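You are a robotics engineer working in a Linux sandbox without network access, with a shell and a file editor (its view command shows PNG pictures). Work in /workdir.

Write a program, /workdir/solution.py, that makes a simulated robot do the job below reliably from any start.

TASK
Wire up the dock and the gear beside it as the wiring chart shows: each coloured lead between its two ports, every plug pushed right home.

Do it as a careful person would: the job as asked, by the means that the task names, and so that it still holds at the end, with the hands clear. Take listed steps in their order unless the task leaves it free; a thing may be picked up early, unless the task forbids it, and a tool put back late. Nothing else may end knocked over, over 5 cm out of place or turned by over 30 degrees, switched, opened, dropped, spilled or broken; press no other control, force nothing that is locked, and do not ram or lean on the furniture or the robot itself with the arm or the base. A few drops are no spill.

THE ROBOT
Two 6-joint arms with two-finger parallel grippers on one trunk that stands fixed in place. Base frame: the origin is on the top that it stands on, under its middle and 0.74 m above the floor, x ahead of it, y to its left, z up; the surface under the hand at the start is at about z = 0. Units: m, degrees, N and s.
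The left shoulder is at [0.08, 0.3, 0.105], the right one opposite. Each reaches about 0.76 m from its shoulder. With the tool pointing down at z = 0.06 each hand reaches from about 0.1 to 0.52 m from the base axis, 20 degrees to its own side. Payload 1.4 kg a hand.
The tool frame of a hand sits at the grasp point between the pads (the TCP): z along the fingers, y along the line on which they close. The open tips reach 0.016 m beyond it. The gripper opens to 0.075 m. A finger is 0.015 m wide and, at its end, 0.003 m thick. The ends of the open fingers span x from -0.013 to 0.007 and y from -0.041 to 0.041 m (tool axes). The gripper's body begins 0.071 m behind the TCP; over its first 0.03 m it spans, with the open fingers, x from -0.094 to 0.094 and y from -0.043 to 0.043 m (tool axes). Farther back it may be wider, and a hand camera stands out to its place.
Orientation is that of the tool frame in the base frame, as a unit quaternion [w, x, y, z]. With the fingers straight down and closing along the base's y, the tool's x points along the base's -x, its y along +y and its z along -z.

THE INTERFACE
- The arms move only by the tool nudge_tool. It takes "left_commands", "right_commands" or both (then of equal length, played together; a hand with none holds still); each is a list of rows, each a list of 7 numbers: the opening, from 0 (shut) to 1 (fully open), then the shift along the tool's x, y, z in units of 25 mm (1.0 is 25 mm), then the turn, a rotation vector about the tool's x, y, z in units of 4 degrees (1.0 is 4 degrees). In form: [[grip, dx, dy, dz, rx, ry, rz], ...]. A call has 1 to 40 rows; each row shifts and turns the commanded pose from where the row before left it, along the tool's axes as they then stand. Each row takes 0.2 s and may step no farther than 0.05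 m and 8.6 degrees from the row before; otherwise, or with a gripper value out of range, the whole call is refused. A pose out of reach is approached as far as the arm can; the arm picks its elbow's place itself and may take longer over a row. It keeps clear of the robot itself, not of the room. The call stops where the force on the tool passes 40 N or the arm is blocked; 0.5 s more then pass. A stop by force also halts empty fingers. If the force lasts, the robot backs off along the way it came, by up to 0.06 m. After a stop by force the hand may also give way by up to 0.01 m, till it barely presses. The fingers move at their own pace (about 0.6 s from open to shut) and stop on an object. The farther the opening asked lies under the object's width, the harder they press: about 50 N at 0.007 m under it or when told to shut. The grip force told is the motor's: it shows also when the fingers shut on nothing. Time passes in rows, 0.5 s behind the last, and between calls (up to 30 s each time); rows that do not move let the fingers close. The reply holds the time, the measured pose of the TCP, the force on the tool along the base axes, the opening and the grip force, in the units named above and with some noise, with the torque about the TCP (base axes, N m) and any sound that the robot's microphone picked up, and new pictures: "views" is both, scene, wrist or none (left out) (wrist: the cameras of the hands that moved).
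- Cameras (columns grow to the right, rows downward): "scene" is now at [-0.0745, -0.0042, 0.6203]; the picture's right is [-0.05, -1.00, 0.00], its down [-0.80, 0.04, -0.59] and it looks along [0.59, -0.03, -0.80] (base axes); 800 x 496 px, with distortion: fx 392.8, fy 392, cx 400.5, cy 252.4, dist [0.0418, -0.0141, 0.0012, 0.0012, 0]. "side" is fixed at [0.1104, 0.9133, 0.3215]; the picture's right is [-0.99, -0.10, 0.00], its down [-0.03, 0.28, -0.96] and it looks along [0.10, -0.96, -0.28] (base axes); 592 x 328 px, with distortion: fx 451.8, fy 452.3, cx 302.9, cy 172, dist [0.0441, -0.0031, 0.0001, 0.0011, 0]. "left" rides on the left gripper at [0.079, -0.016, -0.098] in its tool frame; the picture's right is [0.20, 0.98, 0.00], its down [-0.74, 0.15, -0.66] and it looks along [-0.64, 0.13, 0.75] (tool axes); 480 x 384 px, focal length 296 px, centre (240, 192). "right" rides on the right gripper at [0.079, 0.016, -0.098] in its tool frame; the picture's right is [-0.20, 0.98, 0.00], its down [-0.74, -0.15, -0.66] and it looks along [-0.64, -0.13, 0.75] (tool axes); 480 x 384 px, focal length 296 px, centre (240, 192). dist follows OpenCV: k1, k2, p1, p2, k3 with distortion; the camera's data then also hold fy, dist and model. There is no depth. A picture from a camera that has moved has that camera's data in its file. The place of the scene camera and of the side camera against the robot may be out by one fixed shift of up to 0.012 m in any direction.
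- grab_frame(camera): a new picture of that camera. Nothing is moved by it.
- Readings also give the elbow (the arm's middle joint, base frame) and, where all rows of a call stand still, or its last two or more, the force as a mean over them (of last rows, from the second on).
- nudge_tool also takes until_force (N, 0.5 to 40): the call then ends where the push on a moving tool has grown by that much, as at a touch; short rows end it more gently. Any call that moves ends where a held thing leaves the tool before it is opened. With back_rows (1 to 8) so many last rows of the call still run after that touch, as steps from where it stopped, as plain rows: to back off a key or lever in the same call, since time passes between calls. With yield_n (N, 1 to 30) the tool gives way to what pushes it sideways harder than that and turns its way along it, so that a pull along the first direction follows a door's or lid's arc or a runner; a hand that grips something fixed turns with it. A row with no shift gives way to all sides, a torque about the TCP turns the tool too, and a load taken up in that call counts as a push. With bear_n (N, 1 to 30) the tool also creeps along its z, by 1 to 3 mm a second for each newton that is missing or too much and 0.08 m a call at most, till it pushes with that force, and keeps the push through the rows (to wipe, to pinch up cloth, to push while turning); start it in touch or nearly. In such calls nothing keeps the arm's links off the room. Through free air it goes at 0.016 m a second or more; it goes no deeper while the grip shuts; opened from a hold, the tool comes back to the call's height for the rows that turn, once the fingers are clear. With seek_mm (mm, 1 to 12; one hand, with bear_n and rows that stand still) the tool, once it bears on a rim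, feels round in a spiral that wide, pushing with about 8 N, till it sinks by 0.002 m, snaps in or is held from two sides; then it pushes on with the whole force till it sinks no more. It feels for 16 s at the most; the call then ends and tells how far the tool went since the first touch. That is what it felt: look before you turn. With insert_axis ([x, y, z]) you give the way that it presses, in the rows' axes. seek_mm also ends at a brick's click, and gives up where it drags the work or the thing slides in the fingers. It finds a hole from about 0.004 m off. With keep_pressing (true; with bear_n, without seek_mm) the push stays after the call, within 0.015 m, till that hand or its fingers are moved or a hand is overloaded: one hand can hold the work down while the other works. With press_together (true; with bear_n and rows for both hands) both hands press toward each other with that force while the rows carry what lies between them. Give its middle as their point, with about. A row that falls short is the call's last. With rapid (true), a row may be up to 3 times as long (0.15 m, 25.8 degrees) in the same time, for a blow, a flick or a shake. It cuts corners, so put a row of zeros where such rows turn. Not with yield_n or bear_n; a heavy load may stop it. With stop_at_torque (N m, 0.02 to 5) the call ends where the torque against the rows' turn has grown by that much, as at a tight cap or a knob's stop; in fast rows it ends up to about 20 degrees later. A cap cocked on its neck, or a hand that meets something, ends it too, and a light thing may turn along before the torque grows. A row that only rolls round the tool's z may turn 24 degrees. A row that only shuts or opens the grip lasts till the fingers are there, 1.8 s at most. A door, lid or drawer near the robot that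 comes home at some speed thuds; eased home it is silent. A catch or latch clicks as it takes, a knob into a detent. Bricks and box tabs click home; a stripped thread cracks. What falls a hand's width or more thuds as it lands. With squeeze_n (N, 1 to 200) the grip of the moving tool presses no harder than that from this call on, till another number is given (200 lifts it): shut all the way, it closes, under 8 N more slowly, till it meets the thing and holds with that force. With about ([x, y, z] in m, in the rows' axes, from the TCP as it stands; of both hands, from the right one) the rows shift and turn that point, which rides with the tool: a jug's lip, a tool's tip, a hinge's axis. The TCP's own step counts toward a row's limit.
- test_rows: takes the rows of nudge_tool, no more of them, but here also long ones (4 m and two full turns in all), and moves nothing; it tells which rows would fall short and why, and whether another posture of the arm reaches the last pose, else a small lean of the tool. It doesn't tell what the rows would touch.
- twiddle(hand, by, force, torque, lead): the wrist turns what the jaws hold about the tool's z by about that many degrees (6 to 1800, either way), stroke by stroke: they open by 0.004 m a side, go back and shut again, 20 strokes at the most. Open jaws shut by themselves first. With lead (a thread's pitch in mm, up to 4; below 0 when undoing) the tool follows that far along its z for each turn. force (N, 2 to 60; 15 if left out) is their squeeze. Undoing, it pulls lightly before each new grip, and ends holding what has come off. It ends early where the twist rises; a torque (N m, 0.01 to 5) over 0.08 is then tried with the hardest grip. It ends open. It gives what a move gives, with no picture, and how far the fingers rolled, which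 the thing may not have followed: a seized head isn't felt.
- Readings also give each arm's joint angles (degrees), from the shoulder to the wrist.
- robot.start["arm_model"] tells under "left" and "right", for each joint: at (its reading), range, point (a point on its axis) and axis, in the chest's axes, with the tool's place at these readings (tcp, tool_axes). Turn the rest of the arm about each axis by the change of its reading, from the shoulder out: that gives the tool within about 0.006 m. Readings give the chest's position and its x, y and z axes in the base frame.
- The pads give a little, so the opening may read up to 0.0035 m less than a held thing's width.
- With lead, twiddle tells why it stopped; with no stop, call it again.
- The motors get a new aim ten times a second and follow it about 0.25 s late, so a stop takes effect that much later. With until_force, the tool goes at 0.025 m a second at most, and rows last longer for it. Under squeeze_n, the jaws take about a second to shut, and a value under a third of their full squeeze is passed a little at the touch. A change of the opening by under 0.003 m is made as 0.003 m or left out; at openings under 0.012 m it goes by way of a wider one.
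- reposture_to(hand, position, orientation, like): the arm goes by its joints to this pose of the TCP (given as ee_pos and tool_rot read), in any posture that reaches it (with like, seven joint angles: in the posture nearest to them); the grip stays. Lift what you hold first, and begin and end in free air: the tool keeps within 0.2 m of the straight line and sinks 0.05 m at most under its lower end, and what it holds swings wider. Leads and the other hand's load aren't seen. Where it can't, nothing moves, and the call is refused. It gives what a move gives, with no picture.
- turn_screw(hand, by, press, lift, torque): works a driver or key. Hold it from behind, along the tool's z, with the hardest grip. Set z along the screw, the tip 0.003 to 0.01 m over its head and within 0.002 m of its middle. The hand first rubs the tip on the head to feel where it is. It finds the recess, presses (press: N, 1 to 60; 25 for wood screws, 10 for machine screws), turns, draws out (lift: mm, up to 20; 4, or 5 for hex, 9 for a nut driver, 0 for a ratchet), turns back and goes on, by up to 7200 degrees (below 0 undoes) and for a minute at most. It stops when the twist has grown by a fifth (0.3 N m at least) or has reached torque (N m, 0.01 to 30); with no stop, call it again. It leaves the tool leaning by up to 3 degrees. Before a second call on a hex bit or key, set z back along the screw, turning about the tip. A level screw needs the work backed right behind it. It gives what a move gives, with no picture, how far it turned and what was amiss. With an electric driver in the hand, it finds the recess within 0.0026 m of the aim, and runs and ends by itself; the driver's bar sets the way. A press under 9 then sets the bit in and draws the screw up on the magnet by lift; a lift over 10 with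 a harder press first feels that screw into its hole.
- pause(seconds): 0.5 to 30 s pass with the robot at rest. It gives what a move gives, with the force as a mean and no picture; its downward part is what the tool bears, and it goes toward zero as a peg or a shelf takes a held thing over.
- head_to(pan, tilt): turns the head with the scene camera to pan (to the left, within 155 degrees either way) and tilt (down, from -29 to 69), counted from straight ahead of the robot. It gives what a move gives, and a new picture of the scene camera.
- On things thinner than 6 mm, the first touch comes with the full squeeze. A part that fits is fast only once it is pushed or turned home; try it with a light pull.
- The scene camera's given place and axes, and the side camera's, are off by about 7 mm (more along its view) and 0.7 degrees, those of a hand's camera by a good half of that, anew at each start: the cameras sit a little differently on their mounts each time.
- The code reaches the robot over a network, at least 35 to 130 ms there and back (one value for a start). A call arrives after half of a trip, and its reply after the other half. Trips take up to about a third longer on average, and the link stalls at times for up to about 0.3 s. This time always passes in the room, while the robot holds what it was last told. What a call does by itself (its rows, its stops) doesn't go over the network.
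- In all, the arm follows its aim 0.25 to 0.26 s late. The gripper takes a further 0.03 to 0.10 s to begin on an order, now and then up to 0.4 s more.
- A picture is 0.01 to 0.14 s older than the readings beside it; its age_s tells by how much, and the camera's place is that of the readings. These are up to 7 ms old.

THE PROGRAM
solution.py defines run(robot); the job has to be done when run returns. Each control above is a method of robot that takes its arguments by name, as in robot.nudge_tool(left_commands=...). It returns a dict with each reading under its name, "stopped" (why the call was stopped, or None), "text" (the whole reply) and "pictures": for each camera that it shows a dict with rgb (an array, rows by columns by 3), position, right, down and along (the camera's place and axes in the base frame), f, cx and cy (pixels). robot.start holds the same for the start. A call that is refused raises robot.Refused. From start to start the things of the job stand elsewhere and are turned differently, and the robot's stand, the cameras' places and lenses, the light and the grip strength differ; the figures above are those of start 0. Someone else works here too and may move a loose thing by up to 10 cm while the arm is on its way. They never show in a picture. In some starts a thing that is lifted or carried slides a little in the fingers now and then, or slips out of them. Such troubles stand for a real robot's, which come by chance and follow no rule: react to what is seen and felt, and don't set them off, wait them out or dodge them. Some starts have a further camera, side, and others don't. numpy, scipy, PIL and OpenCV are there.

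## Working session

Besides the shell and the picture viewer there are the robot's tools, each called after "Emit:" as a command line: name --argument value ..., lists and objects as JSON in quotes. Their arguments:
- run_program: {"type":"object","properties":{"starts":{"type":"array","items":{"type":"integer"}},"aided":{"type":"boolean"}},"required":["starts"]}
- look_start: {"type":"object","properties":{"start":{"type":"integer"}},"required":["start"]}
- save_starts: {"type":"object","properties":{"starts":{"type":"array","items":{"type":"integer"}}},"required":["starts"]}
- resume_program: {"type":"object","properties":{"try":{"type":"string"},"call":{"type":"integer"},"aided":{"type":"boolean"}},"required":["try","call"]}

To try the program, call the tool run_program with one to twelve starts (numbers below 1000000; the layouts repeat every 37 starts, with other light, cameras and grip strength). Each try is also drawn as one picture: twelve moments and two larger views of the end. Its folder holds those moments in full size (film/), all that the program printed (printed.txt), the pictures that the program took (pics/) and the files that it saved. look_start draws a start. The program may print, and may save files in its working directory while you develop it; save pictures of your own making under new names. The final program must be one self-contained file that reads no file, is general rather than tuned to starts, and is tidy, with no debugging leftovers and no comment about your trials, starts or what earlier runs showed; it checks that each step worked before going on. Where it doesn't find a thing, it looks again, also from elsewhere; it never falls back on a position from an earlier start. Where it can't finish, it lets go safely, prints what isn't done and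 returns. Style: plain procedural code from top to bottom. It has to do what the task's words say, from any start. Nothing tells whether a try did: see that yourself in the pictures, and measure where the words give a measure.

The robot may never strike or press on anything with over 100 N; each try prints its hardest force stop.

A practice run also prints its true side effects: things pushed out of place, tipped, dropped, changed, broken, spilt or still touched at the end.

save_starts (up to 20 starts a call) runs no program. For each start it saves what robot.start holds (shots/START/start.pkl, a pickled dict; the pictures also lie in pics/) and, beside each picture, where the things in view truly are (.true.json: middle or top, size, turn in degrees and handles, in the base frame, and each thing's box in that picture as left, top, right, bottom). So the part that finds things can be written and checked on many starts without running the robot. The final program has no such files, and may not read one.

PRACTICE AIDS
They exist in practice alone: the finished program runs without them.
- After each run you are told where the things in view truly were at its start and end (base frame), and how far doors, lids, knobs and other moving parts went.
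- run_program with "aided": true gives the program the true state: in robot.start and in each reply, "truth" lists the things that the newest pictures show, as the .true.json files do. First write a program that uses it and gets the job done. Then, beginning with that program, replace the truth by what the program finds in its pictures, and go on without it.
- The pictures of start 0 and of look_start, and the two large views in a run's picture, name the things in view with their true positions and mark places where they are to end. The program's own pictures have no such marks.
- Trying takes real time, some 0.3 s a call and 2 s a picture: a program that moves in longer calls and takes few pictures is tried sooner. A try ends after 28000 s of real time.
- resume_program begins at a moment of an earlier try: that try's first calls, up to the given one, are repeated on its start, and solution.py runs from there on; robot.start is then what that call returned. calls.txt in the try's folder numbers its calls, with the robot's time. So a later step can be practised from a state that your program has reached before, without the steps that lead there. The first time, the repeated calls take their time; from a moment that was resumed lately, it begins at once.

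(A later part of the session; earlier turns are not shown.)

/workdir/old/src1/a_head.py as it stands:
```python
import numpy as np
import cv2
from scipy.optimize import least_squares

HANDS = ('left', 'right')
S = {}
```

Emit:
run_program --starts '[0,35]' --aided true

```text
start 0: the program ran to its end; ended at 104 s after 58 calls; force stops 0; side effects: none; picture: runs/019_start0/film.png
truly, at the start (base frame, m): green lead middle [0.418, 0.267, 0.003]; green plug middle [0.342, 0.387, 0.006], turned 33.0 degrees; green plug middle [0.39, 0.409, 0.006], turned 33.0 degrees; blue lead middle [0.259, 0.239, 0.003]; blue plug middle [0.212, 0.378, 0.006], turned 9.0 degrees; blue plug middle [0.265, 0.378, 0.006], turned 9.0 degrees; red lead middle [0.388, -0.039, 0.003]; red plug middle [0.404, 0.066, 0.006], turned 24.0 degrees; red plug middle [0.455, 0.08, 0.006], turned 24.0 degrees; yellow lead middle [0.232, -0.033, 0.003]; yellow plug middle [0.203, 0.113, 0.007], turned 1.0 degrees; yellow plug middle [0.255, 0.106, 0.007], turned 1.0 degrees; black lead middle [0.309, -0.342, 0.004]; black plug middle [0.233, -0.213, 0.007], turned 18.0 degrees; black plug middle [0.288, -0.207, 0.007], turned 24.0 degrees; purple lead middle [0.337, -0.264, 0.003]
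truly, at the end (base frame, m): green lead middle [0.418, 0.267, 0.003]; green plug middle [0.342, 0.387, 0.006], turned 33.0 degrees; green plug middle [0.39, 0.409, 0.006], turned 33.0 degrees; blue lead middle [0.259, 0.239, 0.003]; blue plug middle [0.212, 0.378, 0.006], turned 9.0 degrees; blue plug middle [0.265, 0.378, 0.006], turned 9.0 degrees; red lead middle [0.388, -0.039, 0.003]; red plug middle [0.404, 0.066, 0.006], turned 24.0 degrees; red plug middle [0.455, 0.08, 0.006], turned 24.0 degrees; yellow lead middle [0.232, -0.033, 0.003]; yellow plug middle [0.203, 0.113, 0.007], turned 1.0 degrees; yellow plug middle [0.255, 0.106, 0.007], turned 1.0 degrees; black lead middle [0.309, -0.342, 0.004]; black plug middle [0.233, -0.213, 0.007], turned 18.0 degrees; black plug middle [0.288, -0.207, 0.007], turned 24.0 degrees; purple lead middle [0.337, -0.264, 0.003]

start 35: the program ran to its end; ended at 26 s after 15 calls; force stops 0; side effects: none; picture: runs/019_start35/film.png
truly, at the start (base frame, m): green lead middle [0.291, 0.482, 0.003]; green plug middle [0.325, 0.631, 0.006], turned -32.0 degrees; green plug middle [0.365, 0.597, 0.006], turned -32.0 degrees; blue lead middle [0.197, 0.44, 0.003]; blue plug middle [0.228, 0.583, 0.006], turned -22.0 degrees; blue plug middle [0.273, 0.556, 0.006], turned -22.0 degrees; red lead middle [0.399, 0.09, 0.003]; red plug middle [0.389, 0.236, 0.006], turned -6.0 degrees; red plug middle [0.44, 0.223, 0.006], turned -6.0 degrees; yellow lead middle [0.148, 0.09, 0.003]; yellow plug middle [0.198, 0.23, 0.007], turned -29.0 degrees; yellow plug middle [0.239, 0.198, 0.007], turned -29.0 degrees; black lead middle [0.092, -0.065, 0.004]; black plug middle [0.128, 0.077,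 0.007], turned -25.0 degrees; black plug middle [0.173, 0.049, 0.007], turned -24.0 degrees; purple lead middle [0.385, -0.226, 0.003]
truly, at the end (base frame, m): green lead middle [0.291, 0.482, 0.003]; green plug middle [0.325, 0.631, 0.006], turned -32.0 degrees; green plug middle [0.365, 0.597, 0.006], turned -32.0 degrees; blue lead middle [0.197, 0.44, 0.003]; blue plug middle [0.228, 0.583, 0.006], turned -22.0 degrees; blue plug middle [0.273, 0.556, 0.006], turned -22.0 degrees; red lead middle [0.399, 0.09, 0.003]; red plug middle [0.389, 0.236, 0.006], turned -6.0 degrees; red plug middle [0.44, 0.223, 0.006], turned -6.0 degrees; yellow lead middle [0.148, 0.09, 0.003]; yellow plug middle [0.198, 0.23, 0.007], turned -29.0 degrees; yellow plug middle [0.239, 0.198, 0.007], turned -29.0 degrees; black lead middle [0.092, -0.065, 0.004]; black plug middle [0.128, 0.077, 0.007], turned -25.0 degrees; black plug middle [0.173, 0.049, 0.007], turned -24.0 degrees; purple lead middle [0.385, -0.226, 0.003]
```

```bash
cd /workdir; ls; wc -l src/*; cat runs/019_start0/dbg.txt; echo ------; cat runs/019_start35/dbg.txt; cat src/t1.py
```

```text
dev
mk
old
pics
runs
shots
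solution.py
src
start0
v
    7 src/a_head.py
   82 src/b_geom.py
   61 src/c_arm.py
  129 src/d_row.py
   31 src/d_scene.py
   58 src/e_cal.py
   94 src/f_room.py
   43 src/g_finger.py
  100 src/h_plug.py
  116 src/i_move.py
  154 src/j_find.py
  115 src/k_ready.py
   10 src/t1.py
   34 src/x_dbg.py
 1034 total
13 slide 26.0 p [-166.6  253.6   27.4] tilt -0.2 roll 0.4 yaw 17.9 F [-0.2, -0.9, 2.4] w 0.0032 0.2
14 slide 24.0 p [-167.9  253.6   25.1] tilt -0.3 roll 0.4 yaw 17.9 F [-0.6, -2.6, 0.7] w 0.0032 0.1
15 slide 22.0 p [-167.5  253.6   23.2] tilt -0.2 roll 0.4 yaw 17.9 F [0.1, -0.6, 2.4] w 0.0032 0.1
16 slide 20.0 p [-167.7  253.7   20.9] tilt -0.2 roll 0.2 yaw 17.8 F [-0.9, -0.3, 3.3] w 0.0032 0.2
17 slide 18.0 p [-167.7  253.6   20.6] tilt -0.2 roll 0.2 yaw 17.8 F [0.8, 0.4, 7.6] w 0.0032 0.0
18 slide 16.0 p [-168.   253.8   20.3] tilt -0.3 roll 0.2 yaw 17.9 F [-2.2, -1.4, 11.6] w 0.0032 0.0
19 slide 14.0 p [-168.1  253.5   20.1] tilt -0.3 roll 0.2 yaw 17.9 F [4.2, 1.0, 16.9] w 0.0032 0.1
20 slide 56.0 p [-162.2  254.9   53.2] tilt 0.8 roll 0.2 yaw 17.9 F [0.6, 0.1, -2.1] w 0.0032 0.0
22 slide 26.0 p [-209.5   56.3   26.5] tilt 0.0 roll -0.1 yaw -32.2 F [-0.2, -0.4, 1.6] w 0.0032 0.1
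23 slide 24.0 p [-209.3   56.8   24.4] tilt -0.1 roll -0.1 yaw -32.2 F [-0.3, 0.2, 2.1] w 0.0032 0.1
24 slide 22.0 p [-208.7   56.3   22.6] tilt -0.1 roll -0.1 yaw -32.2 F [-0.8, 0.8, 2.5] w 0.0032 0.1
25 slide 20.0 p [-208.1   56.    21.4] tilt -0.1 roll -0.1 yaw -32.2 F [-0.9, 0.3, 1.2] w 0.0032 0.1
26 slide 18.0 p [-208.4   55.5   20.6] tilt -0.1 roll -0.1 yaw -32.3 F [0.2, 0.2, 1.5] w 0.0032 0.0
27 slide 16.0 p [-208.7   55.7   17.5] tilt 0.0 roll -0.1 yaw -32.4 F [0.2, 0.1, 2.5] w 0.0032 0.1
28 slide 14.0 p [-208.6   55.6   16.9] tilt -0.1 roll -0.1 yaw -32.3 F [-2.2, 0.8, 7.2] w 0.0032 0.0
29 slide 12.0 p [-208.5   56.6   16.5] tilt -0.1 roll -0.0 yaw -32.2 F [-1.3, -1.7, 15.1] w 0.0032 0.2
30 slide 56.0 p [-203.8   54.1   54.7] tilt 1.1 roll -0.1 yaw -32.2 F [-0.9, -0.6, -1.9] w 0.0032 0.1
39 slide 26.0 p [-106.1 -442.1   27.8] tilt -0.1 roll 0.2 yaw -5.4 F [-2.4, -0.3, 2.1] w 0.0032 0.1
40 slide 24.0 p [-105.7 -441.7   26.4] tilt 0.0 roll 0.2 yaw -5.4 F [-0.1, -1.2, 1.9] w 0.0032 0.1
41 slide 22.0 p [-105.2 -441.7   24.8] tilt 0.0 roll 0.2 yaw -5.4 F [-0.5, -0.2, 1.2] w 0.0032 0.1
42 slide 20.0 p [-105.3 -441.7   22.5] tilt 0.0 roll 0.2 yaw -5.4 F [0.2, -0.2, 2.5] w 0.0032 0.1
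43 slide 18.0 p [-106.5 -441.6   20.8] tilt -0.2 roll 0.3 yaw -5.4 F [2.5, -0.4, 6.5] w 0.0032 0.0
44 slide 16.0 p [-106.6 -442.3   20.5] tilt -0.2 roll 0.3 yaw -5.5 F [4.4, -0.6, 11.0] w 0.0032 0.1
45 slide 14.0 p [-106.7 -441.8   20. ] tilt -0.2 roll 0.3 yaw -5.5 F [2.4, -0.9, 14.5] w 0.0032 0.0
46 slide 56.0 p [ -99.3 -442.    53.1] tilt 0.9 roll 0.3 yaw -5.4 F [0.3, -0.4, -1.6] w 0.0032 0.1
48 slide 26.0 p [-200.6 -268.2   25.9] tilt -0.0 roll 0.5 yaw 34.7 F [0.3, 0.5, 1.6] w 0.0032 0.1
49 slide 24.0 p [-200.9 -268.6   25.2] tilt -0.0 roll 0.5 yaw 34.7 F [-0.3, 0.0, 2.1] w 0.0032 0.1
50 slide 22.0 p [-200.4 -268.3   23.1] tilt -0.2 roll 0.5 yaw 34.6 F [-0.9, -1.2, 2.6] w 0.0032 0.0
51 slide 20.0 p [-200.3 -268.    20.8] tilt -0.2 roll 0.5 yaw 34.6 F [-1.8, -0.8, 2.6] w 0.0032 0.1
52 slide 18.0 p [-200.8 -268.3   19. ] tilt -0.3 roll 0.5 yaw 34.7 F [-3.0, -1.6, 1.6] w 0.0032 0.0
53 slide 16.0 p [-200.9 -268.1   17.6] tilt -0.3 roll 0.5 yaw 34.7 F [-0.2, 0.5, 4.6] w 0.0032 0.0
54 slide 14.0 p [-200.8 -268.4   17.2] tilt -0.3 roll 0.5 yaw 34.6 F [1.8, 0.6, 9.4] w 0.0032 0.0
55 slide 12.0 p [-200.7 -268.5   16.7] tilt -0.3 roll 0.5 yaw 34.6 F [1.9, 2.2, 15.9] w 0.0032 0.1
56 slide 56.0 p [-196.  -265.2   52.7] tilt 0.9 roll 0.4 yaw 34.7 F [1.1, 0.2, -2.9] w 0.0032 0.0
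57 None {'green': [0, 2], 'blue': [1, 3], 'red': [4, 7], 'yellow': [5, 8], 'black': [6, 10], 'purple': [9, 11]}
57 left 5 2 True 
 [ 0.0089 -0.0005 -0.0016 -0.0022 -0.0174  0.0016 -0.0029  0.011   0.0134  0.0147 -0.0067 -0.0735 -0.0009 -0.0001 -0.0011  0.0029 -0.0001 -0.0018  0.0022  0.0015  0.0015]
57 right 5 2 True 
 [-0.0032  0.0042 -0.0011 -0.005  -0.008   0.0048  0.002   0.0134  0.0044  0.0018  0.0361 -0.0085 -0.0029 -0.0004 -0.0016 -0.0013 -0.0011 -0.0021  0.0026  0.0023 -0.0053]
------
12 the wiring chart could not be read None
12 left 0 0 False 
 [0. 0. 0. 0. 0. 0. 0. 0. 0. 0. 0. 0. 0. 0. 0. 0. 0. 0. 0. 0. 0.]
12 right 0 0 False 
 [0. 0. 0. 0. 0. 0. 0. 0. 0. 0. 0. 0. 0. 0. 0. 0. 0. 0. 0. 0. 0.]
_slide=slide
def slide(h,T,**k):
    r=_slide(h,T,**k); show(h,'slide %.1f'%(T[2,3]*1000)); return r
def run(robot):
    begin(robot)
    try:
        say(get_ready(), S['wiring'])
        for h in HANDS: say(h,len(S['fixes'][h]),len(S['touches'][h]),h in S['tips'],'\n',S['cal'][h])
        v=desk_view(0)
    finally: done()
```

```bash
cd /workdir; cat src/a_head.py src/b_geom.py src/c_arm.py src/d_row.py
```

```text
import numpy as np
import cv2
from scipy.optimize import least_squares
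from scipy.spatial.distance import cdist

HANDS = ('left', 'right')
S = {}


# ---------------------------------------------------------------- geometry

def rot(v):
    return cv2.Rodrigues(np.array(v, float))[0]


def turn_of(R):
    """Rotation vector of a rotation matrix."""
    v = np.array([R[2, 1] - R[1, 2], R[0, 2] - R[2, 0], R[1, 0] - R[0, 1]]) / 2
    s, c = np.linalg.norm(v), (np.trace(R) - 1) / 2
    return v * np.arctan2(s, c) / s if s > 1e-7 else cv2.Rodrigues(np.ascontiguousarray(R))[0].ravel()


def frame(p=(0, 0, 0), R=np.eye(3)):
    T = np.eye(4)
    T[:3, :3], T[:3, 3] = R, p
    return T


def inv(T):
    return frame(-T[:3, :3].T @ T[:3, 3], T[:3, :3].T)


def apply(T, points):
    return np.asarray(points) @ T[:3, :3].T + T[:3, 3]


def moved(T, x):
    """T shifted by x[:3] and turned about its own origin by x[3:], both in the outer frame."""
    return frame(T[:3, 3] + x[:3], rot(x[3:6]) @ T[:3, :3])


def shifted(T, dx=0., dy=0., dz=0.):
    return frame(T[:3, 3] + [dx, dy, dz], T[:3, :3])


def gap(A, B):
    """The shift and turn that take A to B."""
    return np.r_[B[:3, 3] - A[:3, 3], turn_of(B[:3, :3] @ A[:3, :3].T)]


def about(axis, degrees):
    return rot(np.eye(3)[axis] * np.radians(degrees))


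def tool_rot(yaw, tilt):
    """Fingers down, leaning forward by tilt, with forward turned to the heading yaw."""
    return about(2, yaw) @ about(1, -tilt) @ np.diag([-1., 1, -1])


def heading(v):
    return np.degrees(np.arctan2(v[1], v[0]))


def wrap(degrees):
    return (degrees + 180) % 360 - 180


def pose_read(reply, hand):
    w, *v = reply[hand + '_tool_rot']
    n = np.linalg.norm(v)
    return frame(reply[hand + '_ee_pos'], rot(np.array(v) / max(n, 1e-9) * 2 * np.arctan2(n, w)))


def camera_read(pic):
    u, _, v = np.linalg.svd(np.array([pic['right'], pic['down'], pic['along']], float).T)
    return frame(pic['position'], u @ v)


def project(pic, C, points):
    c = (np.reshape(points, (-1, 3)) - C[:3, 3]) @ C[:3, :3]
    n = c[:, :2] / np.maximum(c[:, 2:], 1e-3)
    if 'dist' in pic:
        k1, k2, p1, p2, k3 = pic['dist']
        n = np.clip(n, -1.6, 1.6)
        x, y = n.T
        r = x * x + y * y
        n = np.c_[x * k + 2 * p1 * x * y + p2 * (r + 2 * x * x), y * k + p1 * (r + 2 * y * y) + 2 * p2 * x * y]
    return n * [pic['f'], pic.get('fy', pic['f'])] + [pic['cx'] - .5, pic['cy'] - .5]


# ---------------------------------------------------------------- the arms' model
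# The world frame stands on the desk under the dock's USB 2 port: x into the devices, y to the left.
# S['told'] holds each arm as the robot describes it, in the base frame; S['arm'] holds it as calibrated, in the world frame.

JOINTS = [0, 1, 3, 4, 5, 6]


def load_arm(start, hand):
    m = start['arm_model'][hand]
    chest = frame(start['chest position'], np.array(start['chest axes'], float).T)
    axes = np.array(m['axis'], float)[JOINTS] @ chest[:3, :3].T
    u, _, v = np.linalg.svd(np.array(m['tool_axes'], float).T)
    return dict(at=np.radians(m['at'])[JOINTS], range=np.radians(m['range'])[JOINTS], axes=axes / np.linalg.norm(axes, axis=1)[:, None],
                points=apply(chest, np.array(m['point'], float)[JOINTS]), tool=chest @ frame(m['tcp'], u @ v))


def forward(arm, q):
    """The tool's pose, the joints' axes and a point on each."""
    R, p, axes, points = np.eye(3), np.zeros(3), np.empty((6, 3)), np.empty((6, 3))
    for i, angle in enumerate(q - arm['at']):
        axes[i], points[i] = R @ arm['axes'][i], R @ arm['points'][i] + p
        R = R @ rot(arm['axes'][i] * angle)
        p = points[i] - R @ arm['points'][i]
    return frame(p, R) @ arm['tool'], axes, points


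def jacobian(axes, points, at):
    a, r = axes.T, (at - points).T
    return np.r_[a[[1, 2, 0]] * r[[2, 0, 1]] - a[[2, 0, 1]] * r[[1, 2, 0]], a]


def tool_at(hand, q):
    return forward(S['arm'][hand], q)[0]


def joints_for(hand, T, q=None, margin=4.):
    """The joint readings that put the tool at T, or None where the arm can't reach it."""
    arm = S['arm'][hand]
    if q is None:
        bearing = heading(T[:3, 3] - .16 * T[:3, 2] - .04 * T[:3, 0] - arm['points'][0])
        q = np.radians([-bearing, 30, 70, 70, 90, wrap(heading(T[:3, 1]) - bearing - 90)])
    for _ in range(20):
        at, axes, points = forward(arm, q)
        miss = gap(at, T)
        if np.abs(miss).max() < 2e-5:
            low, high = arm['range'].T + np.radians([[margin], [-margin]])
            return q if np.all((q > low) & (q < high)) else None
        J = jacobian(axes, points, at[:3, 3])
        step = np.linalg.solve(J.T @ J + 1e-5 * np.eye(6), J.T @ miss)
        q = q + step / max(1, np.abs(step).max() / .5)
    return None


def joints_read(reply, hand):
    """The joint readings, refined by the finer reading of the tool's pose."""
    q, weight = np.radians(reply[hand + '_joint angles'])[JOINTS], np.array([5, 5, 5, 1, 1, 1])
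    at, axes, points = forward(S['told'][hand], q)
    J = jacobian(axes, points, at[:3, 3]) * weight[:, None]
    return q + np.linalg.solve(J.T @ J + 1e-3 * np.eye(6), J.T @ (gap(at, pose_read(reply, hand)) * weight))


# ---------------------------------------------------------------- the device fronts: lettering and sockets

FONT = {  # advance and pen strokes of each letter, for a cap height of 10
    'I': (4.0, [[2, 0, 2, 10]]),
    'N': (10.5, [[1.9, 0, 1.9, 10, 2.2, 10, 8.2, 0, 8.6, 0, 8.6, 10]]),
    'U': (10.5, [[1.9, 10, 1.9, 3.6, 2.8, 1.4, 5.2, .7, 7.6, 1.4, 8.5, 3.6, 8.5, 10]]),
    'S': (9.7, [[7.8, 7.8, 6.9, 9, 4.8, 9.3, 2.6, 8.8, 1.9, 7.3, 2.9, 5.8, 6.9, 4.5, 8.1, 2.9, 7.3, 1.2, 4.8, .7, 2.4, 1.2, 1.5, 2.4]]),
    'B': (10.5, [[2, 5.2, 6.5, 5.2, 8.3, 4.4, 8.8, 2.9, 8.2, 1.4, 6.3, .8, 2, .8, 2, 9.2, 6, 9.2, 7.6, 8.7, 8.1, 7.4, 7.6, 6, 6, 5.2]]),
    'A': (10.5, [[1.4, 0, 5.2, 10, 9.1, 0], [2.7, 3.3, 7.8, 3.3]]),
    'D': (10.5, [[2, .8, 2, 9.2, 5, 9.2, 7.5, 8.3, 8.8, 6, 8.8, 4, 7.5, 1.7, 5, .8, 2, .8]]),
    'O': (11.3, [[5.6, .7, 3.1, 1.5, 1.7, 3.8, 1.7, 6.2, 3.1, 8.5, 5.6, 9.3, 8.2, 8.5, 9.6, 6.2, 9.6, 3.8, 8.2, 1.5, 5.6, .7]]),
    'L': (8.9, [[2, 10, 2, .8, 7.6, .8]]),
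    'C': (10.5, [[8.8, 7.5, 7.7, 8.8, 5.6, 9.3, 3.2, 8.6, 1.7, 6.2, 1.7, 3.8, 3.2, 1.4, 5.6, .7, 7.8, 1.3, 9, 2.8]]),
    'V': (9.7, [[1.2, 10, 4.8, 0, 8.5, 10]]),
    '1': (8.1, [[1.7, 7.8, 4.4, 9.5, 4.4, .7], [1.7, .7, 7, .7]]),
    '2': (8.1, [[1.6, 7.6, 2.4, 9, 4.1, 9.3, 5.8, 8.8, 6.4, 7.2, 5.5, 5.4, 2.6, 3, 1.4, .8, 6.8, .8]]),
    '9': (8.1, [[6.4, 6, 5.4, 4.5, 3.8, 4.1, 2.1, 4.8, 1.5, 6.7, 2.2, 8.7, 3.9, 9.3, 5.8, 8.5, 6.6, 5.2, 5.8, 1.6, 3.9, .7, 1.9, 1.7]]),
    ' ': (4.0, [])}
DEVICES = {  # left edge, right edge, height, depth, shade
    'speaker': (.3675, .2925, .13, .08, 50), 'label maker': (.2625, .1575, .095, .085, 190), 'dock': (.1275, -.1275, .061, .08, 90),
    'drive': (-.159, -.205, .1, .09, 50), 'router': (-.235, -.355, .061, .08, 190), 'power unit': (-.385, -.49, .065, .08, 50)}
PORTS = [  # device, label, kind, place along the row, cap height of the label
    ('speaker', 'IN', 'audio', .330, .0099), ('label maker', 'USB', 'usb', .210, .0094), ('dock', 'AUDIO', 'audio', .100, .00836),
    ('dock', 'USB 1', 'usb', .050, .0091), ('dock', 'USB 2', 'usb', 0., .0091), ('dock', 'LAN', 'lan', -.050, .0097),
    ('dock', 'DC', 'dc', -.100, .0094), ('drive', 'USB', 'usb', -.1822, .0094), ('router', 'LAN', 'lan', -.2673, .0097),
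    ('router', 'DC', 'dc', -.3233, .0094), ('power unit', '19 V', 'dc', -.4115, .0095), ('power unit', '12 V', 'dc', -.4635, .0095)]
PORT_Z, LABEL_Z, FACE_X = .030, .05115, .0007
HOLE = {'audio': (.0044, .0044), 'usb': (.0128, .0054), 'lan': (.0126, .009), 'dc': (.0064, .0064)}
RES = .0004


def make_marks():
    """A place and a picture for each letter and each socket of the fronts."""
    marks, k = [], 8 / RES
    for n, (device, text, kind, y, cap) in enumerate(PORTS):
        shade, s = DEVICES[device][4], cap / 10
        edges = np.cumsum([0] + [FONT[c][0] for c in text])
        left = y + .0002 + s * edges[-1] / 2
        sheet = np.zeros((int(.02 * k), int(.06 * k)), np.uint8)
        for c, e in zip(text, edges):
            for line in FONT[c][1]:
                points = np.reshape(line, (-1, 2)) + [e, -5]
                cv2.polylines(sheet, [np.int32(points * [s * k, -s * k] + [.006 * k, .01 * k])], False, 255, int(1.85 * s * k))
        sheet[:int((.01 - 5.1 * s) * k)] = sheet[int((.01 + 5.1 * s) * k):] = 0
        sheet = cv2.resize(sheet, None, fx=1 / 8, fy=1 / 8, interpolation=cv2.INTER_AREA).astype(np.float32)
        sheet = cv2.GaussianBlur(sheet, (0, 0), .9) * (1 if shade < 128 else -1)
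        for c, e in zip(text, edges):
            if c != ' ':
                a = round((.006 + (e - .6) * s) / RES) - 3 * (c == 'I')
                b = round((.006 + (e + FONT[c][0] + .6) * s) / RES) + 3 * (c == 'I')
                marks.append((np.array([FACE_X, left + .006 - (a + b) / 2 * RES, LABEL_Z]), sheet[7:43, a:b], n))
        w, h = HOLE[kind]
        W, H = 2 * int((w / 2 + .003) / RES), 2 * int((h / 2 + .003) / RES)
        gy, gx = (np.mgrid[:H * 8, :W * 8] + .5 - np.array([H * 4, W * 4])[:, None, None]) / k
        out = np.hypot(gx, gy) - w / 2 if w == h else np.maximum(abs(gx) - w / 2, abs(gy) - h / 2)
        patch = np.where(out < 0, 42, np.where(out < .0006, 150, shade)).astype(np.float32)
        patch = cv2.GaussianBlur(cv2.resize(patch, (W, H), interpolation=cv2.INTER_AREA), (0, 0), .9)
        marks.append((np.array([0, y, PORT_Z]), patch, n))
    return marks


MARKS = make_marks()


def front_view(pic, image, C, at, w, h):
    """The plane of the fronts around the point at, as seen square on."""
    K = np.array([[pic['f'], 0, pic['cx'] - .5], [0, pic['f'], pic['cy'] - .5], [0, 0, 1]])
    H = K @ C[:3, :3].T @ np.c_[[0, -RES, 0], [0, 0, -RES], at + [0, RES * (w - 1) / 2, RES * (h - 1) / 2] - C[:3, 3]]
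    return cv2.warpPerspective(image, H, (w, h), flags=cv2.INTER_CUBIC | cv2.WARP_INVERSE_MAP, borderMode=cv2.BORDER_REPLICATE)


def peak_offset(three):
    return (three[0] - three[2]) / (2 * (three[0] - 2 * three[1] + three[2]) - 1e-9)


def match_marks(pic, gray, C, reach, peaks, least):
    """Rows of: number of the mark, its place, the place where it seems to be, and the score of the match."""
    found, m, edge = [], int(reach / RES), 6 - reach * 1000
    for i, (at, patch, _) in enumerate(MARKS):
        u, v = project(pic, C, at)[0]
        if not (edge < u < gray.shape[1] - edge and edge < v < gray.shape[0] - edge) or np.linalg.norm(at - C[:3, 3]) > .33:
            continue
        score = cv2.matchTemplate(front_view(pic, gray, C, at, patch.shape[1] + 2 * m, patch.shape[0] + 2 * m), patch, cv2.TM_CCOEFF_NORMED)
        top = (score == cv2.dilate(score, np.ones((7, 7)))) & (score > least)
        top[[0, -1]] = top[:, [0, -1]] = False
        for r, c in sorted(zip(*np.nonzero(top)), key=lambda rc: -score[rc])[:peaks]:
            dy, dz = c + peak_offset(score[r, c - 1:c + 2]) - m, r + peak_offset(score[r - 1:r + 2, c]) - m
            found.append((i, *at, *(at - [0, dy * RES, dz * RES]), score[r, c]))
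    return np.reshape(found, (-1, 8))


def agreeing(found):
    """The matches that one shift, turn and small change of scale explains best."""
    a, b = found[:, 2] + 1j * found[:, 3], found[:, 5] + 1j * found[:, 6]
    i, j = np.nonzero(np.triu(abs(a[:, None] - a) > .008))
    scale = (b[i] - b[j]) / (a[i] - a[j])
    i, scale = i[abs(scale - 1) < .16], scale[abs(scale - 1) < .16]
    if not len(i):
        return found[:0]
    near = abs(b[i, None] + scale[:, None] * (a - a[i, None]) - b) < .001 + .03 * abs(a - a[i, None])
    return found[near[np.argmax((near * (found[:, 7] - .45)).sum(1))]]


def locate_camera(pic, C0, reach, spread, fewest):
    """The camera's pose from the marks in its picture, with its information matrix; None if too few are seen."""
    gray = cv2.cvtColor(pic['rgb'], cv2.COLOR_RGB2GRAY).astype(np.float32)
    found = agreeing(match_marks(pic, gray, C0, reach, 4, .55))
    C, x = C0, np.zeros(6)
    for noise, next_reach in ((1., .004), (.25, .002), (.25, .0016), (.25, 0)):
        if len(found) < fewest:
            return None
        points, seen = found[:, 1:4], project(pic, C, found[:, 4:7])
        weight = (found[:, 7:] - .5) / .4 / noise

        def misses(x):
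            e = (project(pic, moved(C0, x), points) - seen) * weight
            n = np.linalg.norm(e, axis=1, keepdims=True) + 1e-9
            return np.r_[(e * np.sqrt(4 * np.log1p(n ** 2 / 4)) / n).ravel(), x / np.repeat(spread, 3)]
        fit = least_squares(misses, x, x_scale=[.001] * 3 + [.01] * 3)
        x = fit.x
        C = moved(C0, x)
        if next_reach:
            found = match_marks(pic, gray, C, next_reach, 1, .72)
    good = np.linalg.norm(project(pic, C, points) - seen, axis=1) < 1
    if good.sum() < fewest:
        return None
    return dict(C=C, info=fit.jac[:-6].T @ fit.jac[:-6], marks=found[good, 0].astype(int))
```

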